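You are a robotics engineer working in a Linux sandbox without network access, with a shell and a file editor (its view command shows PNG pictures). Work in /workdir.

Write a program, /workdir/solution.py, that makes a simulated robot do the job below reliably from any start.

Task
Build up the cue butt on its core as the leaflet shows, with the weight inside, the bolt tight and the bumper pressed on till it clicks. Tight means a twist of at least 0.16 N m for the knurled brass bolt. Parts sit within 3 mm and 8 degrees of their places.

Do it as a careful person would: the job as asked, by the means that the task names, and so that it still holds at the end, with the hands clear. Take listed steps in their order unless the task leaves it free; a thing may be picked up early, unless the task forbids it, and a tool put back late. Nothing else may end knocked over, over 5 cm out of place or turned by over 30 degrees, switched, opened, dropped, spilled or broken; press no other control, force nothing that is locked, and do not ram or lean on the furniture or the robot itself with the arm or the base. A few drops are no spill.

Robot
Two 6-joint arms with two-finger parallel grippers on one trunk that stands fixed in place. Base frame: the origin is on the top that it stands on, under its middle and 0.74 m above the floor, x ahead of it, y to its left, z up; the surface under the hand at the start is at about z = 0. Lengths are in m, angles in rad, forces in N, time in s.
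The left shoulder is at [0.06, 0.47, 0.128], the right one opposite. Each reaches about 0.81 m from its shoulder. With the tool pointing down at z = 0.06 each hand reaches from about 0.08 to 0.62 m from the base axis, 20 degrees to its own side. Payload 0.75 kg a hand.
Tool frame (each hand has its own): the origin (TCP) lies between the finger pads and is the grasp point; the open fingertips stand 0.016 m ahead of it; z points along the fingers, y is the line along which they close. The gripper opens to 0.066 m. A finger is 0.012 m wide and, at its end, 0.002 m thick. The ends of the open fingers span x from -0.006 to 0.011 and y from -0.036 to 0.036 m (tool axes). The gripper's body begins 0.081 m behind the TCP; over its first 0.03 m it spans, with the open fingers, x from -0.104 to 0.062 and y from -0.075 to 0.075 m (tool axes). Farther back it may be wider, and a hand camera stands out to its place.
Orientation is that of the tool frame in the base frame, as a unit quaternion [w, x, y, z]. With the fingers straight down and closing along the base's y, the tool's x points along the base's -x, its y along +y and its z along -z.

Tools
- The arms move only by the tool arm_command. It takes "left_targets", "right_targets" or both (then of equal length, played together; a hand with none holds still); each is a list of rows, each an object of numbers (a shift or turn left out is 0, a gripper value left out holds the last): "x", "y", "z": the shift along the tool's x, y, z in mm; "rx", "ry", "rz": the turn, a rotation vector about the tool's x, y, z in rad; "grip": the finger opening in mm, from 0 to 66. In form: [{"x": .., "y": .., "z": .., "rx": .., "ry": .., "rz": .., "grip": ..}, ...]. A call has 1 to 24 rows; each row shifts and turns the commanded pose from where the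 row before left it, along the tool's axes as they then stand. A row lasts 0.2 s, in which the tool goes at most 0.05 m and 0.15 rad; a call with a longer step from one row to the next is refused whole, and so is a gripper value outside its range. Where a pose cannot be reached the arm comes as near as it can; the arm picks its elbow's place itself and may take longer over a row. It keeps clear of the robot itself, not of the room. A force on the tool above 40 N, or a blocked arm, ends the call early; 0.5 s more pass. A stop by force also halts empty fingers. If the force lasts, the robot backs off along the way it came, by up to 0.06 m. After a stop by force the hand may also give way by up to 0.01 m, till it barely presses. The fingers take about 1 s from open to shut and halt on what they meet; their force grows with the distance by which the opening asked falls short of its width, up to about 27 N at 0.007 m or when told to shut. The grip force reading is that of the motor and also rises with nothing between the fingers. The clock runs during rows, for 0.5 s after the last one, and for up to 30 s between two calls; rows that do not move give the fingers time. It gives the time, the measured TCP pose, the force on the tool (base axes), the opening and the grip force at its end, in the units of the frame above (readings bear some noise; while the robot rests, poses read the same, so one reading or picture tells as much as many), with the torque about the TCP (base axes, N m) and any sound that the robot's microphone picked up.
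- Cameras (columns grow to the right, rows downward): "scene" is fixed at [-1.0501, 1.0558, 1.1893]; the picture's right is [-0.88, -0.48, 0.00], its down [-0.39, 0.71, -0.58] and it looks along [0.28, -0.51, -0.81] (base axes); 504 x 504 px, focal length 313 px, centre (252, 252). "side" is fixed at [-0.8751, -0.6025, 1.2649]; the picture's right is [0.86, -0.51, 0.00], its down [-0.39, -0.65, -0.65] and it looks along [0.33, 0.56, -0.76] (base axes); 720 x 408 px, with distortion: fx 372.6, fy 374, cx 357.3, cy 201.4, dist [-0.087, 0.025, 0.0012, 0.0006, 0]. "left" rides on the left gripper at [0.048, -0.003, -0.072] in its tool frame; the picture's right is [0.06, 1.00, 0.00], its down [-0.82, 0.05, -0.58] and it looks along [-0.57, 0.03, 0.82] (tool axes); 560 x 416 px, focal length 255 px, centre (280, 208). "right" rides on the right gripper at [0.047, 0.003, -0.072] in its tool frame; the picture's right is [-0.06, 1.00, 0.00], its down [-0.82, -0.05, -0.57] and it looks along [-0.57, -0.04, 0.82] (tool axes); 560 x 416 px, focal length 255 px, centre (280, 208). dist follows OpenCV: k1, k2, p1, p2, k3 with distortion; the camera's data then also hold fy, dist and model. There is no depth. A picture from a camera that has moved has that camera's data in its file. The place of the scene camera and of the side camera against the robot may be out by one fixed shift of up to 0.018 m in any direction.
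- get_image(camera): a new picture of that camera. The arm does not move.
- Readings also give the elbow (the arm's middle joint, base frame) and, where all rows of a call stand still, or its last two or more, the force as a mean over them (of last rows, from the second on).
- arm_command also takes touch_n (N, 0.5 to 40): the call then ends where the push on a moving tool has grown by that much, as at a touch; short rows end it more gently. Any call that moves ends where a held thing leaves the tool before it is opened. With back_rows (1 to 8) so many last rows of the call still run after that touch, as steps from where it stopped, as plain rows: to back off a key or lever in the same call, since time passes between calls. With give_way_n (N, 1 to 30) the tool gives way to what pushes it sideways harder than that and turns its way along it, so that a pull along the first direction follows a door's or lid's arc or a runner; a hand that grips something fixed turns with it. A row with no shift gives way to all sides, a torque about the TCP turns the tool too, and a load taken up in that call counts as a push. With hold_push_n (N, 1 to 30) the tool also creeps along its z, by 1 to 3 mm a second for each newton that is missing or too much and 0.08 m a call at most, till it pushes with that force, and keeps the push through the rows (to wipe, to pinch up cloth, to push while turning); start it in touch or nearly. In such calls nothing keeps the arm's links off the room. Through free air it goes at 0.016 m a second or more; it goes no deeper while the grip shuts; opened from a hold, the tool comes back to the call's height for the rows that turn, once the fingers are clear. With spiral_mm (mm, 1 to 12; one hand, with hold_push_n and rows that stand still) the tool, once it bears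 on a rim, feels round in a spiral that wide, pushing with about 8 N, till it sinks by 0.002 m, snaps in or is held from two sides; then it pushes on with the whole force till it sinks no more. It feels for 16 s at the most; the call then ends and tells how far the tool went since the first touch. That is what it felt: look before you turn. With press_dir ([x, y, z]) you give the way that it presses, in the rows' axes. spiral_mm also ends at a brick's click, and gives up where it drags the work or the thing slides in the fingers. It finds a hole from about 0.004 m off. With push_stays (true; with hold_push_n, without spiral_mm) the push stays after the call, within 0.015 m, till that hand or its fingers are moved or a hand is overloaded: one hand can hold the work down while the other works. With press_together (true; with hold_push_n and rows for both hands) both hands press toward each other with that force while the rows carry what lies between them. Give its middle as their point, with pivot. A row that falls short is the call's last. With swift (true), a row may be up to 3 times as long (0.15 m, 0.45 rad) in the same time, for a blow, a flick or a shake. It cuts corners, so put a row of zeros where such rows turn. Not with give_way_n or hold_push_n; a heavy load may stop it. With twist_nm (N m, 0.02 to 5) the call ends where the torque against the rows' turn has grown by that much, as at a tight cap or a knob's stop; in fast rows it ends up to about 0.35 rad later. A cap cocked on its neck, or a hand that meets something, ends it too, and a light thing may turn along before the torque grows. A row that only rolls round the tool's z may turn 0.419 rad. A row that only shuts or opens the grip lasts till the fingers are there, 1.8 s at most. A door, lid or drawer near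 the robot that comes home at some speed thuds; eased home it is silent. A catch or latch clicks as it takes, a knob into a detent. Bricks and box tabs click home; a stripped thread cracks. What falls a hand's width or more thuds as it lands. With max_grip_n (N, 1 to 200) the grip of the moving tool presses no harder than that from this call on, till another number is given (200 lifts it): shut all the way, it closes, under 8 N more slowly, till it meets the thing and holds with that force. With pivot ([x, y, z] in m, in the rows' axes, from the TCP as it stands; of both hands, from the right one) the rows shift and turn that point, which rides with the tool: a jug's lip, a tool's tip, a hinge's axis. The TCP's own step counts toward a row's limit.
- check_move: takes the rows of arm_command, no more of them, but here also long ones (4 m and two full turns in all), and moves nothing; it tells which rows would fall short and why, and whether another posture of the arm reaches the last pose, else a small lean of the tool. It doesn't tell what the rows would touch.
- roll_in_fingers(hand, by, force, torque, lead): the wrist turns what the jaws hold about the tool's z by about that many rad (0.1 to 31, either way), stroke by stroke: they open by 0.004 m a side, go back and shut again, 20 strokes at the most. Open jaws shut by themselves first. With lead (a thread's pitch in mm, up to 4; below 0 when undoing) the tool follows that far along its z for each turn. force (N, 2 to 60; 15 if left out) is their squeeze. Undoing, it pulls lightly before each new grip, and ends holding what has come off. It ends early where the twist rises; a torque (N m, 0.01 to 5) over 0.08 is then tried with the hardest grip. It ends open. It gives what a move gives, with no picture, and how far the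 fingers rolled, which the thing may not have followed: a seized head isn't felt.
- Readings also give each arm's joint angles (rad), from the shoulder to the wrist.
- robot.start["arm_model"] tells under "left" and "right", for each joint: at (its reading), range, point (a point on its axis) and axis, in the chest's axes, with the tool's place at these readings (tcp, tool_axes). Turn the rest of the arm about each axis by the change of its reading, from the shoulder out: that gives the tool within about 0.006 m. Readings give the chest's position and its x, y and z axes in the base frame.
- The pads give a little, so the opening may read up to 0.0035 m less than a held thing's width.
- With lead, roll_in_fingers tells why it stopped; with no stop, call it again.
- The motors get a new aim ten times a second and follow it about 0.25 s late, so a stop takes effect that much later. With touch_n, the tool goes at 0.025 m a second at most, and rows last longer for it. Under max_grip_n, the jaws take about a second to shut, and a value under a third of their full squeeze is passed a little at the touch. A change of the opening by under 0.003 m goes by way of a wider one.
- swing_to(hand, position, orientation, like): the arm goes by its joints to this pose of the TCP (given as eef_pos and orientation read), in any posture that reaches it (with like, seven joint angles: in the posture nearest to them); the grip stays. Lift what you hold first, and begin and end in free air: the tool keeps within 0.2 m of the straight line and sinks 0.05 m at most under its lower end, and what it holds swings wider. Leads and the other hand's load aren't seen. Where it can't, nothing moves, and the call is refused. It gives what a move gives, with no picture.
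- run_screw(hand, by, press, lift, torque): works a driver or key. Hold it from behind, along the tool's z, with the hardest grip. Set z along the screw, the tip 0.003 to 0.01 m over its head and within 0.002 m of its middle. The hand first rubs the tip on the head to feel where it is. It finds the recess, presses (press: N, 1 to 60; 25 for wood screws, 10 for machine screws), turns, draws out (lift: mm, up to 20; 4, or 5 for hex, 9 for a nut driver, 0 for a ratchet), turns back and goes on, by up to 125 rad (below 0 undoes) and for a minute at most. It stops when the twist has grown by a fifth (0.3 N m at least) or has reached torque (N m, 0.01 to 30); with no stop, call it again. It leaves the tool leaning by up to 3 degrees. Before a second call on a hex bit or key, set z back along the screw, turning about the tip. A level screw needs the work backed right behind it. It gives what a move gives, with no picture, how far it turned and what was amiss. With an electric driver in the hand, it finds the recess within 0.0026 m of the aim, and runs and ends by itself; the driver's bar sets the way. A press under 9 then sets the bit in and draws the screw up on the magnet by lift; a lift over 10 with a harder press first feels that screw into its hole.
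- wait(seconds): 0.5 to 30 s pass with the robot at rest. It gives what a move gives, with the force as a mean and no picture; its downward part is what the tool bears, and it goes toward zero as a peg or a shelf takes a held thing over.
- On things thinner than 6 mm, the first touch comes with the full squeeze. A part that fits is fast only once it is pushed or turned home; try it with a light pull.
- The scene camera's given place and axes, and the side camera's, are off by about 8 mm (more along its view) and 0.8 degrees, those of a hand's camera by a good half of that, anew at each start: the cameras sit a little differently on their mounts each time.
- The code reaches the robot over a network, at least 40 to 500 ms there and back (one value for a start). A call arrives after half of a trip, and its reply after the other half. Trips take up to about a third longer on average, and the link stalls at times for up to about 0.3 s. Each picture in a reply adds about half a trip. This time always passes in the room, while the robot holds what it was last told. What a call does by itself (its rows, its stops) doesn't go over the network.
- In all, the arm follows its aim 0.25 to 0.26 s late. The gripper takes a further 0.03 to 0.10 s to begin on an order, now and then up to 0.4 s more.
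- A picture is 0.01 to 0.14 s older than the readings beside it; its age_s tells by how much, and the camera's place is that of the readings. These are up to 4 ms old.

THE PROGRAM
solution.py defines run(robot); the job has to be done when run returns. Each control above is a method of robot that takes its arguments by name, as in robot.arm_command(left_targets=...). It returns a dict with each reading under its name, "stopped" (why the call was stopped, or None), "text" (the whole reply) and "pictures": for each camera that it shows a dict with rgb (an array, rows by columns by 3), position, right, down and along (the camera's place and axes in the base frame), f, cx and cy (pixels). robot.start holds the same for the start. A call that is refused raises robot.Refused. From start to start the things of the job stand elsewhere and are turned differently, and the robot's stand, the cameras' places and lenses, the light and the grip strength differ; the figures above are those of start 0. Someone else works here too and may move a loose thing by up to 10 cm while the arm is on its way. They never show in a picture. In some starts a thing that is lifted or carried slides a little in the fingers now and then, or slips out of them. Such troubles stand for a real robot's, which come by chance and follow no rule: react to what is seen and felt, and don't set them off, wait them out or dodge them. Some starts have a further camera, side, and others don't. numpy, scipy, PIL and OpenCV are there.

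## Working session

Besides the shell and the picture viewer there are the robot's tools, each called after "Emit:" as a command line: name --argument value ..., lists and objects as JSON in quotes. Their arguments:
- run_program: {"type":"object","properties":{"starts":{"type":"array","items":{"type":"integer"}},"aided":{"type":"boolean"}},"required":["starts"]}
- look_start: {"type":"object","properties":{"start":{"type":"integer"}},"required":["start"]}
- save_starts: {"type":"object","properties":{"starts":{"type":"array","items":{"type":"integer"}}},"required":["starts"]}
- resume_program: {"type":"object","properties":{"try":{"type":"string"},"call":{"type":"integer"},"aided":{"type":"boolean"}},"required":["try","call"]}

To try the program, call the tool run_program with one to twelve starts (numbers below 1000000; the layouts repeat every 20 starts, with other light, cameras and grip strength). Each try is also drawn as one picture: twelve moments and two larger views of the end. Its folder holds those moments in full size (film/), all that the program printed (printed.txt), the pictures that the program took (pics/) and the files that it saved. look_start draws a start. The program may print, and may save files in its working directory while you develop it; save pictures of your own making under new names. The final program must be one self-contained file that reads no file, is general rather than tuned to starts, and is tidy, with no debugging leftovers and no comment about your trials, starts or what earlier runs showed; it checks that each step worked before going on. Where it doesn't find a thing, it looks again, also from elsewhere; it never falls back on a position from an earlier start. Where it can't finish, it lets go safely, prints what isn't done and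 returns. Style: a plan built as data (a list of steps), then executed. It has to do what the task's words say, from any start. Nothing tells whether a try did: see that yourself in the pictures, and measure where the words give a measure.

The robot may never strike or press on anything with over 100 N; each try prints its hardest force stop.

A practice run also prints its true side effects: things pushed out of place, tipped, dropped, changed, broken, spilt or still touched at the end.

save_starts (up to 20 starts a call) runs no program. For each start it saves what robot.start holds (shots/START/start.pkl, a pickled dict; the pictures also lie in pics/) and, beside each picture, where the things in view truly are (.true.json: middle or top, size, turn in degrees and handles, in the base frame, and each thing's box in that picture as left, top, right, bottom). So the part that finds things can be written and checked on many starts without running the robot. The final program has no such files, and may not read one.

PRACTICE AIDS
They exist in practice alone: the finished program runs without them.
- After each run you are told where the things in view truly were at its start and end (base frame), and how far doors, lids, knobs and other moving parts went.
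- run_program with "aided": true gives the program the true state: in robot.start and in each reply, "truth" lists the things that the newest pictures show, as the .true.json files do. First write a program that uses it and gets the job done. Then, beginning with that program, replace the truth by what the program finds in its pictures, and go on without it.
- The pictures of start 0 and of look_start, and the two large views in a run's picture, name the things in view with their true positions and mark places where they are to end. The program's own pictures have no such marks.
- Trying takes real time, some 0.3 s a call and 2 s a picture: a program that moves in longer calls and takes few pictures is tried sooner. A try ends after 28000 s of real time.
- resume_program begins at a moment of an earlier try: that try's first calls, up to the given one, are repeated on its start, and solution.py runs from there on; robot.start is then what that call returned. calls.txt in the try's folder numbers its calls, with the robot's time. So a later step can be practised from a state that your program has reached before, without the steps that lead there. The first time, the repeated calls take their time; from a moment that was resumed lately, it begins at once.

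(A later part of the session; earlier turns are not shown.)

```bash
cd /workdir; ls; ls src dev tools runs; wc -l src/*.py; cat src/10_geometry.py src/20_arm.py
```

```text
dev
pics
runs
shots
solution.py
src
start0
tools
v
dev:
e1.py
e2.py
e3.py
e4.py
e5.py
e6.py
explib.py
rec.py
truth.py

runs:
002_start2
003_start2
004_start2
005_start2
006_start0
006_start1
006_start10
006_start3
006_start4
006_start5
006_start6
006_start7
006_start8
006_start9
007_start2
008_start2
008_start22
009_start12
009_start2
009_start8

src:
10_geometry.py
20_arm.py
30_view.py
40_calibrate.py
50_shapes.py
60_fit.py
70_scene.py
80_search.py

tools:
a1.py
a2.py
a3.py
a4.py
a5.py
a6.py
all.py
cal.py
cal2.py
fing.py
lib.py
mont.py
ov.py
prof.py
sheet.py
t1.py
t10.py
t2.py
t3.py
t4.py
t5.py
t6.py
t7.py
t8.py
t9.py
truths.py
  130 src/10_geometry.py
  166 src/20_arm.py
  119 src/30_view.py
  147 src/40_calibrate.py
  101 src/50_shapes.py
   80 src/60_fit.py
  140 src/70_scene.py
  200 src/80_search.py
 1083 total
"""Build up a cue butt on its core, with two arms and their hand cameras.

The arms are first calibrated against the parts board.  Every part is a body of revolution; it is
found by its colour and then measured by fitting its outline to the pictures, before it is gripped,
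in the fingers, and on the core.  Lengths are in m and angles in rad unless said otherwise.
"""

from dataclasses import dataclass, field, replace
from functools import cached_property

import cv2
import numpy as np
from scipy.optimize import least_squares
from scipy.spatial.transform import Rotation

MM = 0.001
DEG = np.pi / 180
X, Y, Z = np.eye(3)


class Setback(Exception):
    """A move did not turn out as planned; the step may be tried again."""


class GiveUp(Exception):
    """The job cannot be carried on."""


# ------------------------------------------------------------------------------------- geometry


def unit(v):
    return v / (np.linalg.norm(v, axis=-1, keepdims=True) + 1e-12)


def dot(a, b):
    return np.sum(a * b, axis=-1)


def length(v):
    return np.linalg.norm(v, axis=-1)


def angle_between(a, b):
    return np.arccos(np.clip(dot(unit(a), unit(b)), -1, 1))


def heading(angle):
    """Level unit vector(s) at this angle from the x axis."""
    return np.stack([np.cos(angle), np.sin(angle), np.zeros(np.shape(angle))], axis=-1)


def across(axis):
    """Two unit vectors at right angles to the axis and to each other."""
    u = unit(np.cross(axis, X if abs(axis[0]) < 0.8 else Y))
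    return u, np.cross(axis, u)


def rotation(vector):
    return Rotation.from_rotvec(vector).as_matrix()


def rotation_vector(matrix):
    return Rotation.from_matrix(matrix).as_rotvec()


def about(axis, angle):
    """Rotation(s) about a coordinate axis, given as 0, 1 or 2."""
    i, j = (axis + 1) % 3, (axis + 2) % 3
    out = np.zeros(np.shape(angle) + (3, 3))
    out[..., axis, axis] = 1
    out[..., i, i] = out[..., j, j] = np.cos(angle)
    out[..., j, i] = np.sin(angle)
    out[..., i, j] = -np.sin(angle)
    return out


def frame(axes, origin):
    """Homogeneous transform(s)."""
    out = np.zeros(np.broadcast_shapes(np.shape(axes)[:-2], np.shape(origin)[:-1]) + (4, 4))
    out[..., :3, :3], out[..., :3, 3], out[..., 3, 3] = axes, origin, 1
    return out


def nudge(six):
    """The transform of a shift and a rotation vector."""
    return frame(rotation(six[3:]), six[:3])


def shifted(pose, shift):
    return frame(pose[..., :3, :3], pose[..., :3, 3] + shift)


def apply(pose, points):
    return points @ np.swapaxes(pose[..., :3, :3], -1, -2) + (pose[..., None, :3, 3] if pose.ndim > 2 else pose[:3, 3])


def inverse(pose):
    return np.linalg.inv(pose)


def downward(yaw, lean=0.0):
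    """Axes of a hand that points down, its camera looking toward yaw; lean < 0 points it that way too."""
    return about(2, yaw) @ about(1, np.pi + lean)


def distance_to_segment(points, a, b):
    along = np.clip(dot(points - a, b - a) / dot(b - a, b - a), 0, 1)
    return length(points - a - along[..., None] * (b - a))


@dataclass(frozen=True, eq=False)
class Place:
    """Where a body of revolution is: the middle of its foot and the direction of its upper end."""

    foot: np.ndarray
    axis: np.ndarray = field(default_factory=Z.copy)

    def moved(self, pose):
        return Place(apply(pose, self.foot), pose[:3, :3] @ self.axis)

    def point(self, height):
        return self.foot + height * self.axis

    def raised(self, height):
        return Place(self.point(height), self.axis)

    @property
    def tilt(self):
        return angle_between(self.axis, Z)


# ----------------------------------------------------------------------------------------- arms

UPPER_ARM, ELBOW_SET, FOREARM, HAND = np.hypot(0.3, 0.06), np.arctan2(0.06, 0.3), 0.3, 0.2
JOINT_RANGE = np.array([[-2.6, -0.56, 0.4, -2.9, 0.3, -2.95], [2.6, 1.15, 3.0, 2.9, 2.13, 2.95]])
JOINT_FRICTION = np.array([3.5, 12.0, 9.0, 3.5, 4.0, 5.0]) * 1e-3  # how far a joint trails its aim
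JOINT_SAG = np.array([0.0, 14.0, 9.0, 0.0, 0.0, 0.0]) * 1e-3
EASE_IN = np.array([0.4, 0.7, 0.9, 1.0, 1.0, 1.0])[:, None]  # shares of a move's last step
OPEN = 66 * MM


class Arm:
    """One arm: its kinematics, its calibration and moves that allow for the joints' friction.

    `joints` and `pose` are the true ones, that is the motors' readings with the calibration applied.
    """

    def __init__(self, robot, side):
        self.robot, self.side = robot, side
        self.sign = 1 if side == "left" else -1
        self.shoulder = np.add(robot.start["chest position"], robot.start["arm_model"][side]["point"][1])
        self.offset = np.zeros(6)  # true joint angles less the read ones
        self.slack = np.eye(4)  # the fingers' frame in that of the wrist
        self.note(robot.start)
        self.given_mount = inverse(self.read_pose) @ camera_frame(robot.start["pictures"][side])
        self.mount = self.given_mount  # the camera in the fingers' frame
        self.wood = None  # the board's log colour, as this camera shows it
        self.aim = self.read_pose
        self.lag = -JOINT_SAG  # aim less reading, friction apart
        self.way = np.zeros(6)  # which way each joint went last
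        self.load = None  # the thing in the fingers, placed in their frame

    def links(self, q):
        """Elbow, wrist and tool frame at these joint angles."""
        q = np.moveaxis(q, -1, 0)
        waist = about(2, q[0])
        elbow = self.shoulder + UPPER_ARM * (waist @ about(1, q[1] + ELBOW_SET))[..., 2]
        forearm = waist @ about(1, q[1] + q[2])
        wrist = elbow + FOREARM * forearm[..., 2]
        axes = forearm @ about(2, q[3]) @ about(1, q[4]) @ about(2, q[5])
        return elbow, wrist, frame(axes, wrist + HAND * axes[..., 2])

    def solve(self, tool):
        """Joint angles for a tool frame, elbow up; NaN where it is out of reach."""
        wrist = tool[..., :3, 3] - HAND * tool[..., :3, 2] - self.shoulder
        waist, out = np.arctan2(wrist[..., 1], wrist[..., 0]), length(wrist[..., :2])
        cos = (dot(wrist, wrist) - UPPER_ARM**2 - FOREARM**2) / (2 * UPPER_ARM * FOREARM)
        bend = np.arccos(np.where(np.abs(cos) <= 1, cos, np.nan))
        upper = np.arctan2(out, wrist[..., 2]) - np.arctan2(FOREARM * np.sin(bend), UPPER_ARM + FOREARM * cos)
        m = np.swapaxes(about(2, waist) @ about(1, upper + bend), -1, -2) @ tool[..., :3, :3]
        roll, spin = np.arctan2(m[..., 1, 2], m[..., 0, 2]), np.arctan2(m[..., 2, 1], -m[..., 2, 0])
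        pitch = np.arccos(np.clip(m[..., 2, 2], -1, 1))
        return np.stack([waist, upper - ELBOW_SET, bend + ELBOW_SET, roll, pitch, spin], axis=-1)

    def pose_at(self, q):
        return self.links(q)[2] @ self.slack

    def joints_for(self, pose):
        return self.solve(pose @ inverse(self.slack))

    def room(self, q):
        """How far the joints are from the ends of their ranges; negative if they are beyond."""
        read = q - self.offset
        return np.nan_to_num(np.minimum(read - JOINT_RANGE[0], JOINT_RANGE[1] - read).min(axis=-1), nan=-1)

    @property
    def joints(self):
        return self.read_joints + self.offset

    @property
    def pose(self):
        return self.pose_at(self.joints)

    def note(self, reply):
        w, *xyz = reply[f"{self.side}_orientation"]
        self.read_pose = frame(Rotation.from_quat([*xyz, w]).as_matrix(), reply[f"{self.side}_eef_pos"])
        self.read_joints = self.solve(self.read_pose)
        self.width = reply[f"{self.side}_width"]
        self.reply = reply

    def anchor(self):
        """In free air, give the arm an absolute aim, so that the aim is known exactly again."""
        aim = self.links(self.read_joints - JOINT_SAG)[2]
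        *xyz, w = map(float, Rotation.from_matrix(aim[:3, :3]).as_quat())
        target = {"position": aim[:3, 3].tolist(), "orientation": [w, *xyz]}
        self.note(self.robot.swing_to(hand=self.side, like=list(self.reply[f"{self.side}_joint angles"]), **target))
        self.aim, self.lag, self.way = aim, -JOINT_SAG, np.zeros(6)

    def send(self, aims, grip=None, **options):
        """Command these tool frames, one a row; a call that is cut short is a setback."""
        for first in range(0, len(aims), 24):
            rows, last = [], self.aim
            for aim in aims[first : first + 24]:
                step = inverse(last) @ aim
                values = [*(step[:3, 3] / MM), *rotation_vector(step[:3, :3])]
                rows.append(dict(zip(("x", "y", "z", "rx", "ry", "rz"), map(float, values))))
                last = aim
            if grip is not None:
                rows[0]["grip"] = float(np.clip(grip / MM, 0, 66))
            reply = self.robot.arm_command(**{f"{self.side}_targets": rows}, **options)
            self.note(reply)
            self.aim = last
            if reply["stopped"] or "as far as the arm can" in reply["text"]:
                self.aim = self.read_pose
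                raise Setback(f"the {self.side} arm stopped short ({reply['stopped'] or 'out of reach'})")

    def grip(self, width, **options):
        self.send([self.aim] * 2, grip=width, **options)

    def follow(self, path, learn=0.7, **options):
        """Go through these joint angles, one set a row, each joint aimed ahead by its friction."""
        path = np.vstack([self.joints, path])
        path = np.vstack([path[:-1], path[-2] + EASE_IN * (path[-1] - path[-2])])
        aims = []
        for before, after in zip(path, path[1:]):
            self.way = np.clip(self.way + (after - before) / 0.002, -1, 1)
            aims.append(after - self.offset + self.lag + self.way * JOINT_FRICTION)
        self.send(self.within_row_limits(self.links(np.array(aims))[2]), **options)
        self.lag = self.lag + learn * np.clip(path[-1] - self.joints, -0.02, 0.02)

    def within_row_limits(self, aims):
        out, last = [], self.aim
        for aim in aims:
            step = inverse(last) @ aim
            six = np.r_[step[:3, 3], rotation_vector(step[:3, :3])]
            count = int(max(length(six[:3]) / 0.048, length(six[3:]) / 0.145)) + 1
            out += [last @ nudge(six * k / count) for k in range(1, count + 1)]
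            last = aim
        return out

    def line(self, start, end, step):
        """Joint angles along the straight line between two poses, without the first."""
        turn, shift = rotation_vector(end[:3, :3] @ start[:3, :3].T), end[:3, 3] - start[:3, 3]
        count = int(max(length(shift) / step, length(turn) / 0.1)) + 1
        share = np.arange(count + 1)[:, None] / count
        path = self.joints_for(frame(rotation(share * turn) @ start[:3, :3], start[:3, 3] + share * shift))
        if not np.all(np.abs(np.diff(path, axis=0)) < 1):
            raise Setback(f"the {self.side} arm cannot follow a straight line there")
        return path[1:]

    def slide(self, pose, speed=0.06, **options):
        self.follow(self.line(self.pose, pose, speed * 0.2), **options)

    def settle(self, pose, onward, point=np.zeros(3), within=0.6 * MM, tries=6):
        """Bring a point of the hand exactly onto its line of travel, every joint set going that way.

        A joint that sticks cannot be nudged; so the hand backs off and comes in again each time.
        """
        goal = self.joints_for(pose)
        step = goal - self.joints_for(shifted(pose, -10 * MM * onward))
        back = np.where(step > 0, 1, -1) * np.maximum(np.abs(step), 3.5 * JOINT_FRICTION)
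        for attempt in range(tries):
            self.follow([goal - back, goal - back, goal], learn=0.9 if attempt < 2 else 0.6)
            miss = apply(self.pose, point) - apply(pose, point)
            if length(miss - 0.7 * dot(miss, onward) * onward) < within * (1 + 0.15 * attempt):
                break

    def look(self):
        """A picture from this hand's camera."""
        return View(self, self.robot.get_image(camera=self.side)["pictures"][self.side])


def camera_frame(picture):
    u, _, v = np.linalg.svd(np.column_stack([picture["right"], picture["down"], picture["along"]]))
    return frame(u @ v, picture["position"])
```

```bash
cd /workdir; cat src/30_view.py src/40_calibrate.py src/50_shapes.py src/60_fit.py
```

```text
# ------------------------------------------------------------------------------------- pictures

# Edges of one finger that the hand's camera sees, from the tip back; y counts from the pad outward.
FINGER_EDGES = MM * np.array(
    [
        [[7.71, 1.57, 15.92], [12.67, 12.46, -8.8]],  # the outer edge on the camera's side
        [[6.94, 0.0, 16.08], [-2.09, -0.12, 15.83]],  # the tip
        [[-2.09, -0.12, 15.83], [-11.06, 2.4, -8.8]],  # the inner edge on the far side
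    ]
)
TONES = np.array([[1 / 3, 1 / 3, 1 / 3], [1, -1, 0], [0, 1, -1]], np.float32).T


def finger_edges(width):
    """Ends of those edges for both fingers, in the tool's frame."""
    return np.array([(FINGER_EDGES + Y * width / 2) * [1, side, 1] for side in (1, -1)])


def along_edges(ends, count):
    """Points and tangents along straight edges, given by their ends."""
    ends = np.reshape(ends, (-1, 1, 2, 3))
    span = ends[:, :, 1] - ends[:, :, 0]
    points = ends[:, :, 0] + np.linspace(0.1, 0.9, count)[:, None] * span
    return points.reshape(-1, 3), np.broadcast_to(unit(span), points.shape).reshape(-1, 3)


def sample(image, pixels):
    """Values of an image at these (column, row) places."""
    flat = np.reshape(pixels, (-1, 2)).astype(np.float32)
    padded = np.resize(flat, (len(flat) // 1024 + 1, 1024, 2)) if len(flat) else np.zeros((1, 1, 2), np.float32)
    values = cv2.remap(image, padded, None, cv2.INTER_LINEAR, borderMode=cv2.BORDER_REPLICATE)
    return values.reshape(-1, *image.shape[2:])[: len(flat)].reshape(np.shape(pixels)[:-1] + image.shape[2:])


class View:
    """A picture from a hand's camera, with the hand's place at that moment."""

    def __init__(self, arm, picture):
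        self.arm, self.width = arm, arm.width
        self.rgb = cv2.GaussianBlur(picture["rgb"].astype(np.float32), (0, 0), 0.6)
        self.focal = picture["f"]
        self.middle = np.array([picture["cx"], picture["cy"]]) - 0.5
        self.read_joints = arm.solve(camera_frame(picture) @ inverse(arm.given_mount))
        self.edge_maps = None, None
        self.refresh()

    def refresh(self):
        """Apply the arm's present calibration, and mark what the fingers leave clear."""
        self.hand = self.arm.pose_at(self.read_joints + self.arm.offset)
        self.camera = self.hand @ self.arm.mount
        self.eye = self.camera[:3, 3]
        covered = np.zeros(self.rgb.shape[:2], np.uint8)
        for outer, tip, inner in self.project(finger_edges(self.width), self.arm.mount):
            knuckle = outer[0] + 100 * unit(outer[1] - outer[0])
            side = np.array([900 * np.sign(knuckle[0] - outer[0, 0]), 0])
            root = inner[0] + 600 * unit(inner[1] - inner[0])
            corners = [outer[0], tip[0], tip[1], root, root + side, knuckle + side, knuckle]
            cv2.fillPoly(covered, [np.round(corners).astype(np.int32)], 1)
        covered[[0, -1]] = covered[:, [0, -1]] = 1
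        self.clear = 1 - cv2.dilate(covered, np.ones((7, 7))).astype(np.float32)

    def project(self, points, camera=None):
        camera = self.camera if camera is None else camera
        local = (points - camera[:3, 3]) @ camera[:3, :3]
        return self.focal * local[..., :2] / np.maximum(local[..., 2:], 1e-4) + self.middle

    def shows(self, points):
        return sample(self.clear, self.project(points)) > 0.5

    def on_level(self, pixels, height):
        """Where the rays through these pixels meet a level plane."""
        flat = (pixels - self.middle) / self.focal
        rays = np.concatenate([flat, np.ones_like(flat[..., :1])], axis=-1) @ self.camera[:3, :3].T
        return self.eye + rays * (height - self.eye[2]) / np.minimum(rays[..., 2:], -1e-3)

    def tones(self, rgb):
        """Brightness, redness and yellowness of colours, against those of the board's wood."""
        return (np.log(rgb + 5) - self.arm.wood) @ TONES

    def normals(self, points, tangents, camera=None):
        along = unit(self.project(points + 1e-4 * tangents, camera) - self.project(points, camera))
        return along[..., ::-1] * [1, -1]

    def find_edges(self, points, tangents, reach, camera=None):
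        """For each point of an outline: the picture's nearest good edge, its normal and its contrast."""
        pixels, normals = self.project(points, camera), self.normals(points, tangents, camera)
        steps = np.arange(-reach - 1, reach + 1.01, 0.5)
        lines = pixels[:, None] + steps[:, None] * normals[:, None]
        sideways = (normals[:, ::-1] * [1, -1])[:, None]
        strip = sample(self.rgb, np.array([lines - sideways, lines, lines + sideways])).mean(axis=0)
        slope = length(strip[:, 2:] - strip[:, :-2])
        before, here, after = slope[:, :-2], slope[:, 1:-1], slope[:, 2:]
        merit = np.sqrt(here) * ((here >= before) & (here > after)) * np.exp(-0.5 * (steps[2:-2] / reach) ** 2)
        best = np.arange(len(points)), merit.argmax(axis=1)
        bend = np.minimum(before[best] - 2 * here[best] + after[best], -1e-6)
        offsets = steps[2:-2][best[1]] + np.clip(0.25 * (before[best] - after[best]) / bend, -0.25, 0.25)
        return pixels + offsets[:, None] * normals, normals, here[best] * (merit[best] > 0)

    def edges(self, blur):
        """For each of eight directions, how plain an edge that faces it is near each pixel."""
        if self.edge_maps[0] != blur:
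            soft = cv2.GaussianBlur(self.rgb, (0, 0), 0.4 * blur)
            gx, gy = (cv2.Sobel(soft, cv2.CV_32F, k, 1 - k, scale=max(1, 0.6 * blur) / 8) for k in (1, 0))
            xx, xy, yy = dot(gx, gx), dot(gx, gy), dot(gy, gy)
            maps = []
            for c, s, _ in np.float32(heading(np.arange(8) * np.pi / 8)):
                facing = np.maximum(c * c * xx + 2 * c * s * xy + s * s * yy, 0)
                plain = np.tanh(np.maximum(np.sqrt(facing) - 2.5, 0) / 8) * (facing / (xx + yy + 1e-6)) ** 2
                plain = cv2.dilate(plain, np.ones((3, 3)), iterations=round(0.6 * blur))
                maps.append(np.where(self.clear, cv2.GaussianBlur(plain, (0, 0), 0.6 * blur), 0.3))
            self.edge_maps = blur, np.float16(maps)
        return self.edge_maps[1]


def trust(contrast):
    """How much an edge of this contrast counts, from 0 to 1."""
    return np.clip((contrast - 4) / 10, 0, 1)


# ---------------------------------------------------------------------------------- calibration

BOARD_HALF = np.array([0.095, 0.27])
BOARD_TOP, PEDESTAL_TOP = 9 * MM, 17 * MM
RING_RADIUS = 15 * MM
DARK, BLUISH, REDDISH = np.array([[-0.33, -0.33, -0.33], [-1, 0, 1], [1.5, -1.5, 0]])  # of log colours
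# The rings as they are laid out on the board: x and y from its middle, thickness, what marks them out.
BOARD_RINGS = [
    (-0.050, 0.115, 5 * MM, DARK),
    (-0.050, -0.115, 5 * MM, DARK),
    (0.015, 0.115, 5 * MM, DARK),
    (0.015, -0.115, 5 * MM, DARK),
    (-0.050, 0.178, 8 * MM, DARK),
    (-0.050, -0.178, 8 * MM, DARK),
    (0.015, 0.178, 5 * MM, REDDISH),
    (-0.030, 0.241, 5 * MM, BLUISH),
]
RING_MIDDLES = np.array([(x, y, PEDESTAL_TOP + thickness / 2) for x, y, thickness, _ in BOARD_RINGS])


def level_frame(x, y, yaw):
    return frame(about(2, yaw), np.stack([x, y, np.zeros(np.shape(x))], axis=-1))


def calibrate_mount(view):
    """Find where the camera sits against the fingers, from their outline in a picture."""
    arm = view.arm
    points, tangents = along_edges(finger_edges(view.width), 12)
    dark = cv2.GaussianBlur(np.clip((75 - view.rgb.max(axis=2)) / 30, 0, 1), (0, 0), 1)
    rim = cv2.GaussianBlur(np.hypot(*np.gradient(dark)), (0, 0), 1.5)
    shifts = MM * np.mgrid[-12:13, -12:13, -14:15:2].reshape(3, -1).T
    score = sample(rim, view.project(points - shifts[:, None], arm.given_mount)).sum(axis=1)
    values = np.r_[shifts[score.argmax()], np.zeros(3)]
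    spread = np.repeat([0.02, 0.01], 3)

    def mount(values):
        return shifted(frame(rotation(values[3:]) @ arm.given_mount[:3, :3], arm.given_mount[:3, 3]), values[:3])

    for reach in (5, 3, 2, 1.5):
        found, normals, contrast = view.find_edges(points, tangents, reach, mount(values))

        def misses(v):
            return np.r_[dot(view.project(points, mount(v)) - found, normals) * trust(contrast), v / spread]

        result = least_squares(misses, values, loss="soft_l1", f_scale=0.3, x_scale=MM)
        values = result.x
    arm.mount = mount(values)
    return np.mean((np.abs(result.fun[:-6]) < 0.6) * trust(contrast))


def spot_rings(view):
    """Match the board's pattern of rings to a picture: ring numbers, their pixels, the board's place."""
    cell, corner, shape = 2.5 * MM, np.array([-0.15, -0.55]), (300, 440)
    ground = np.dstack([*(np.indices(shape) * cell + corner[:, None, None]), np.full(shape, RING_MIDDLES[0, 2])])
    colours = np.log(sample(view.rgb, view.project(ground)) + 10)
    usable = cv2.erode(np.float32(view.shows(ground) & (length(ground - view.eye) < 0.62)), np.ones((17, 17)))
    radius = cell * np.hypot(*np.mgrid[-10:11, -10:11])
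    band, rest = np.abs(radius - 12.5 * MM) < 3 * MM, np.abs(radius - 22 * MM) < 3 * MM
    band, rest = (cv2.filter2D(colours, -1, kernel / kernel.sum()) for kernel in (band, rest))
    stands_out = (band - rest) * (usable * (rest @ BLUISH < -0.24) * (rest @ REDDISH < 0.3))[..., None]
    likeness = [np.float32(stands_out @ mark) for *_, mark in BOARD_RINGS]
    boards = np.mgrid[0.05:0.45:0.005, -0.25:0.25:0.005, -0.3:0.31:0.05].reshape(3, -1)
    cells = (apply(level_frame(*boards), RING_MIDDLES)[..., :2] - corner) / cell
    lenient = [cv2.blur(cv2.dilate(np.clip(like, 0, 0.45), np.ones((5, 5))), (5, 5)) for like in likeness]
    best = sum(sample(like, cells[:, k, ::-1]) for k, like in enumerate(lenient)).argmax()
    numbers, pixels = [], []
    for k, like in enumerate(likeness):
        near = like * (length(np.moveaxis(np.indices(shape), 0, -1) - cells[best, k]) < 7)
        if near.max() > 0.2:
            numbers.append(k)
            pixels.append(view.project(ground[np.unravel_index(near.argmax(), shape)]))
    return numbers, np.array(pixels), boards[:, best]


def board_outline(eye):
    """Points and tangents of the board's and its rings' outlines, in the board's frame."""
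    corners = np.c_[BOARD_HALF * [[-1, -1], [1, -1], [1, 1], [-1, 1]], np.full(4, BOARD_TOP)]
    points, tangents = along_edges(np.stack([corners, np.roll(corners, 1, axis=0)], axis=1), 30)
    sharp = dot(np.cross(Z, tangents), eye - points) < 0  # the side under the edge does not show
    parts = [(points, tangents * sharp[:, None])]
    outward = heading(np.arange(20) * np.pi / 10)
    for x, y, thickness, _ in BOARD_RINGS:
        points = np.array([x, y, PEDESTAL_TOP]) + RING_RADIUS * outward
        points[:, 2] += thickness * (dot(outward, eye - points) < 0)
        parts.append((points, np.cross(Z, outward)))
    return map(np.vstack, zip(*parts))


def calibrate(arms, views):
    """Find the arms' joint offsets and the board's frame from pictures of the board."""
    spotted = [(view, *spot_rings(view)) for view in views]
    board = max(spotted, key=lambda entry: len(entry[1]))[3]
    spotted = [entry for entry in spotted if len(entry[1]) >= 3 and length((entry[3] - board) * [1, 1, 0.2]) < 0.085]
    if any(sum(entry[0].arm is arm for entry in spotted) < 2 for arm in arms):
        raise Setback("the board was not seen well enough")
    values = np.r_[board, np.zeros(12 * len(arms))]
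    spread = np.tile(np.r_[np.array([2, 1.5, 1.5, 4, 2, 3]) * DEG, [1.5 * MM] * 3, [0.5 * DEG] * 3], len(arms))

    def cameras(values):
        """Each picture's camera in the board's frame."""
        for arm, own in zip(arms, values[3:].reshape(-1, 12)):
            arm.offset, arm.slack = own[:6], nudge(own[6:])
        to_board = inverse(level_frame(*values[:3]))
        return {view: to_board @ view.arm.pose_at(view.read_joints + view.arm.offset) @ view.arm.mount for view in views}

    def adjust(values, misses, scale):
        def total(v):
            return np.concatenate([*misses(cameras(v)), v[3:] / spread * scale / 2])

        def soften(squares):
            """Cauchy's loss for the pictures, plain squares for the prior."""
            plain = np.arange(len(squares)) >= len(squares) - len(spread)
            fall = np.where(plain, 1, 1 / (1 + squares))
            return np.array([np.where(plain, squares, np.log1p(squares)), fall, 0 * fall])

        return least_squares(total, values, loss=soften, f_scale=scale, x_scale=0.01, max_nfev=12).x

    def ring_misses(at):
        return [(view.project(RING_MIDDLES[k], at[view]) - pixels).ravel() for view, k, pixels, _ in spotted]

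    for scale in (12, 5, 2):
        values = adjust(values, ring_misses, scale)
    for reach in (5, 3, 2.5):
        edges = []
        for view, camera in cameras(values).items():
            points, tangents = board_outline(camera[:3, 3])
            found, normals, contrast = view.find_edges(points, tangents, reach, camera)
            weights = trust(contrast) * sample(view.clear, view.project(points, camera))
            edges.append((view, points, found, normals * weights[:, None] * 0.4))
        values = adjust(values, lambda at: [dot(v.project(p, at[v]) - f, n) for v, p, f, n in edges], reach / 8)
    fitted = np.concatenate([length(miss.reshape(-1, 2)) for miss in ring_misses(cameras(values))])
    for view in views:
        view.refresh()
    if np.median(fitted) > 6:
        raise Setback("the pictures of the board do not agree")
    board = level_frame(*values[:3])
    calibrate_colours(arms, views, board)
    return board


def calibrate_colours(arms, views, board):
    wood = apply(board, np.c_[np.mgrid[-8:9, -26:27].reshape(2, -1).T / 100, np.full(17 * 53, BOARD_TOP)])
    for arm in arms:
        colours = [sample(view.rgb, view.project(wood[view.shows(wood)])) for view in views if view.arm is arm]
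        arm.wood = np.log(np.median(np.vstack(colours), axis=0) + 5)


# --------------------------------------------------------------------------------------- things


@dataclass(frozen=True, eq=False)
class Shape:
    """A body of revolution: a pile of drums (radius, bottom, top) and further rims (radius, height)."""

    drums: np.ndarray
    rims: np.ndarray

    @cached_property
    def height(self):
        return max([*self.drums[:, 2], *self.rims[:, 1]])

    @cached_property
    def radius(self):
        return self.drums[:, 0].max()


def turned(*drums, rims=()):
    """A shape from its sizes in mm."""
    return Shape(MM * np.array(drums, float), MM * np.reshape(rims, (-1, 2)))


def tube(height):
    return turned((15, 0, height), rims=[(10, 0), (10, height)])


SHAPES = {
    "black ring": tube(5),
    "checked ring": tube(8),
    "red ring": tube(5),
    "blue ring": tube(5),
    "sleeve": tube(50),
    "cap": tube(20),
    "weight": turned((5, 0, 40)),
    "bolt": turned((4.5, 0, 16), (11.7, 16, 25.6)),
    "bumper": turned((15.5, 0, 16), rims=[(13.8, 18), (13, 0)]),
    "holder": turned((62, 0, 13), (24, 13, 32), (15, 32, 56), (9, 56, 163.5), rims=[(7.5, 165), (6.0, 165)]),
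}


@dataclass(eq=False)
class Thing:
    kind: str
    place: Place
    shape: Shape = None

    def __post_init__(self):
        self.shape = self.shape or SHAPES[self.kind]

    @property
    def middle(self):
        return self.place.point(self.shape.height / 2)

    def at(self, place):
        return replace(self, place=place)

    def moved(self, pose):
        return self.at(self.place.moved(pose))

    def distance(self, points):
        """Signed distance from its surface; holes count as filled."""
        offset = points - self.place.foot
        up = offset @ self.place.axis
        out = np.sqrt(np.maximum(dot(offset, offset) - up**2, 0))
        nearest = np.inf
        for radius, bottom, top in self.shape.drums:
            aside, beyond = out - radius, np.maximum(bottom - up, up - top)
            outside = np.hypot(np.maximum(aside, 0), np.maximum(beyond, 0))
            nearest = np.minimum(nearest, outside + np.minimum(np.maximum(aside, beyond), 0))
        return nearest

    def spokes(self, count):
        u, v = across(self.place.axis)
        angles = (np.arange(count)[:, None] + 0.5) * 2 * np.pi / count
        return np.cos(angles) * u + np.sin(angles) * v

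    def skin(self, count=8):
        """Points on its rims and half way between them."""
        rows = [(r, h) for r, bottom, top in self.shape.drums for h in (bottom, (bottom + top) / 2, top)]
        return np.vstack([self.place.point(h) + r * self.spokes(count) for r, h in rows])

    def may_hide(self, points, eye):
        size = np.hypot(self.shape.radius, self.shape.height / 2) + 2 * MM
        return np.any(distance_to_segment(self.middle, points, eye) < size)

    def hides(self, points, eye, shrink=0.25 * MM):
        """Whether it stands between the eye and each of these points."""
        offset, ray = points - self.place.foot, eye - points
        up, climb = offset @ self.place.axis, ray @ self.place.axis + 1e-12
        a, b, c = dot(ray, ray) - climb**2 + 1e-12, dot(offset, ray) - up * climb, dot(offset, offset) - up**2
        hidden = np.zeros(np.shape(up), bool)
        for radius, bottom, top in self.shape.drums + shrink * np.array([-1, 1, -1]):
            spread = np.sqrt(np.maximum(b**2 - a * (c - radius**2), 0))
            ends = np.sort([(bottom - up) / climb, (top - up) / climb], axis=0)
            enter, leave = np.maximum((-b - spread) / a, ends[0]), np.minimum((-b + spread) / a, ends[1])
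            hidden |= np.maximum(enter, 0) < np.minimum(leave, 1)
        return hidden


# ------------------------------------------------------------------------------ measuring things


def outline(thing, view, blockers=(), framed=True):
    """Points and tangents of those of a thing's edges that a view shows, or would if it were not framed."""
    place, shape = thing.place, thing.shape
    scale = view.focal / length(thing.middle - view.eye)
    points, tangents = [], []
    for radius, height in [*shape.drums[:, :2], *shape.drums[:, ::2], *shape.rims]:
        spokes = thing.spokes(int(np.clip(1.6 * radius * scale, 8, 48)))
        points.append(place.point(height) + radius * spokes)
        tangents.append(np.cross(place.axis, spokes))
    aside = np.cross(place.axis, view.eye - place.foot)
    for radius, bottom, top in shape.drums[shape.drums[:, 0] < length(aside)]:
        near = radius / length(aside)
        count = int(np.clip((top - bottom) * length(aside) * scale**2 / view.focal / 4, 1, 24))
        heights = bottom + (top - bottom) * (np.arange(count)[:, None] + 0.5) / count
        for side in (1, -1):
            spoke = near * unit(np.cross(aside, place.axis)) + side * np.sqrt(1 - near**2) * unit(aside)
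            points.append(place.point(heights) + radius * spoke)
            tangents.append(np.tile(place.axis, (count, 1)))
    points, tangents = np.vstack(points), np.vstack(tangents)
    shown = ~thing.hides(points, view.eye, 0.2 * MM)
    if framed:
        shown &= visible(points, view, blockers, -1 * MM)
    return points[shown], tangents[shown]


def visible(points, view, blockers, shrink=0.0):
    shown = view.shows(points)
    for blocker in blockers:
        if blocker.may_hide(points, view.eye):
            shown &= ~blocker.hides(points, view.eye, shrink)
    return shown


def fit(thing, views, spread, blockers=(), reaches=(6, 4, 3, 2, 1.5, 1.5)):
    """Move a thing till its outline lies on the pictures' edges.

    The spread says how far it may be from where it is thought to be: sideways, in height, in tilt.
    """
    stiffness = np.repeat(spread, [2, 1, 3]) ** -2.0
    moved = np.zeros(6)
    for reach in reaches:
        matrix, pull = np.diag(stiffness), -stiffness * moved
        for view in views:
            points, tangents = outline(thing, view, blockers)
            found, normals, contrast = view.find_edges(points, tangents, reach)
            pixels = view.project(points + 1e-5 * np.array([0 * X, X, Y, Z])[:, None])
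            slope = dot(pixels[1:] - pixels[0], normals).T / 1e-5
            slope = np.hstack([slope, np.cross(points - thing.middle, slope)])
            miss = dot(found - pixels[0], normals)
            weights = trust(contrast) / (1 + (3 * miss / reach) ** 2) * min(1, 60 / (len(points) + 1)) / 0.5**2
            matrix, pull = matrix + slope.T * weights @ slope, pull + slope.T * weights @ miss
        step = np.linalg.solve(matrix, pull)
        moved += step
        axis = rotation(step[3:]) @ thing.place.axis
        thing = thing.at(Place(thing.middle + step[:3] - axis * thing.shape.height / 2, axis))
    return thing


def agreement(thing, view, blockers=()):
    """The share of a thing's outline that lies on an edge of the picture, and the number of its points."""
    points, tangents = outline(thing, view, blockers)
    found, _, contrast = view.find_edges(points, tangents, 2)
    on_edge = np.exp(-0.5 * (length(found - view.project(points)) / 0.8) ** 2) * trust(contrast)
    return on_edge.sum() / (len(points) + 4), len(points)


def coat(thing, view, blockers=()):
    """Points well inside the faces of a thing that a view shows."""
    spokes, points = thing.spokes(20), []
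    for radius, bottom, top in thing.shape.drums:
        facing = spokes[dot(spokes, unit(view.eye - thing.middle)) > 0.35]
        points += [thing.place.point(bottom + share * (top - bottom)) + radius * facing for share in (0.25, 0.5, 0.75)]
        points += [thing.place.point(height) + 0.82 * radius * spokes for height in (bottom, top)]
    points = np.vstack(points)
    return points[visible(points, view, [thing], 0.2 * MM) & visible(points, view, blockers)]
```

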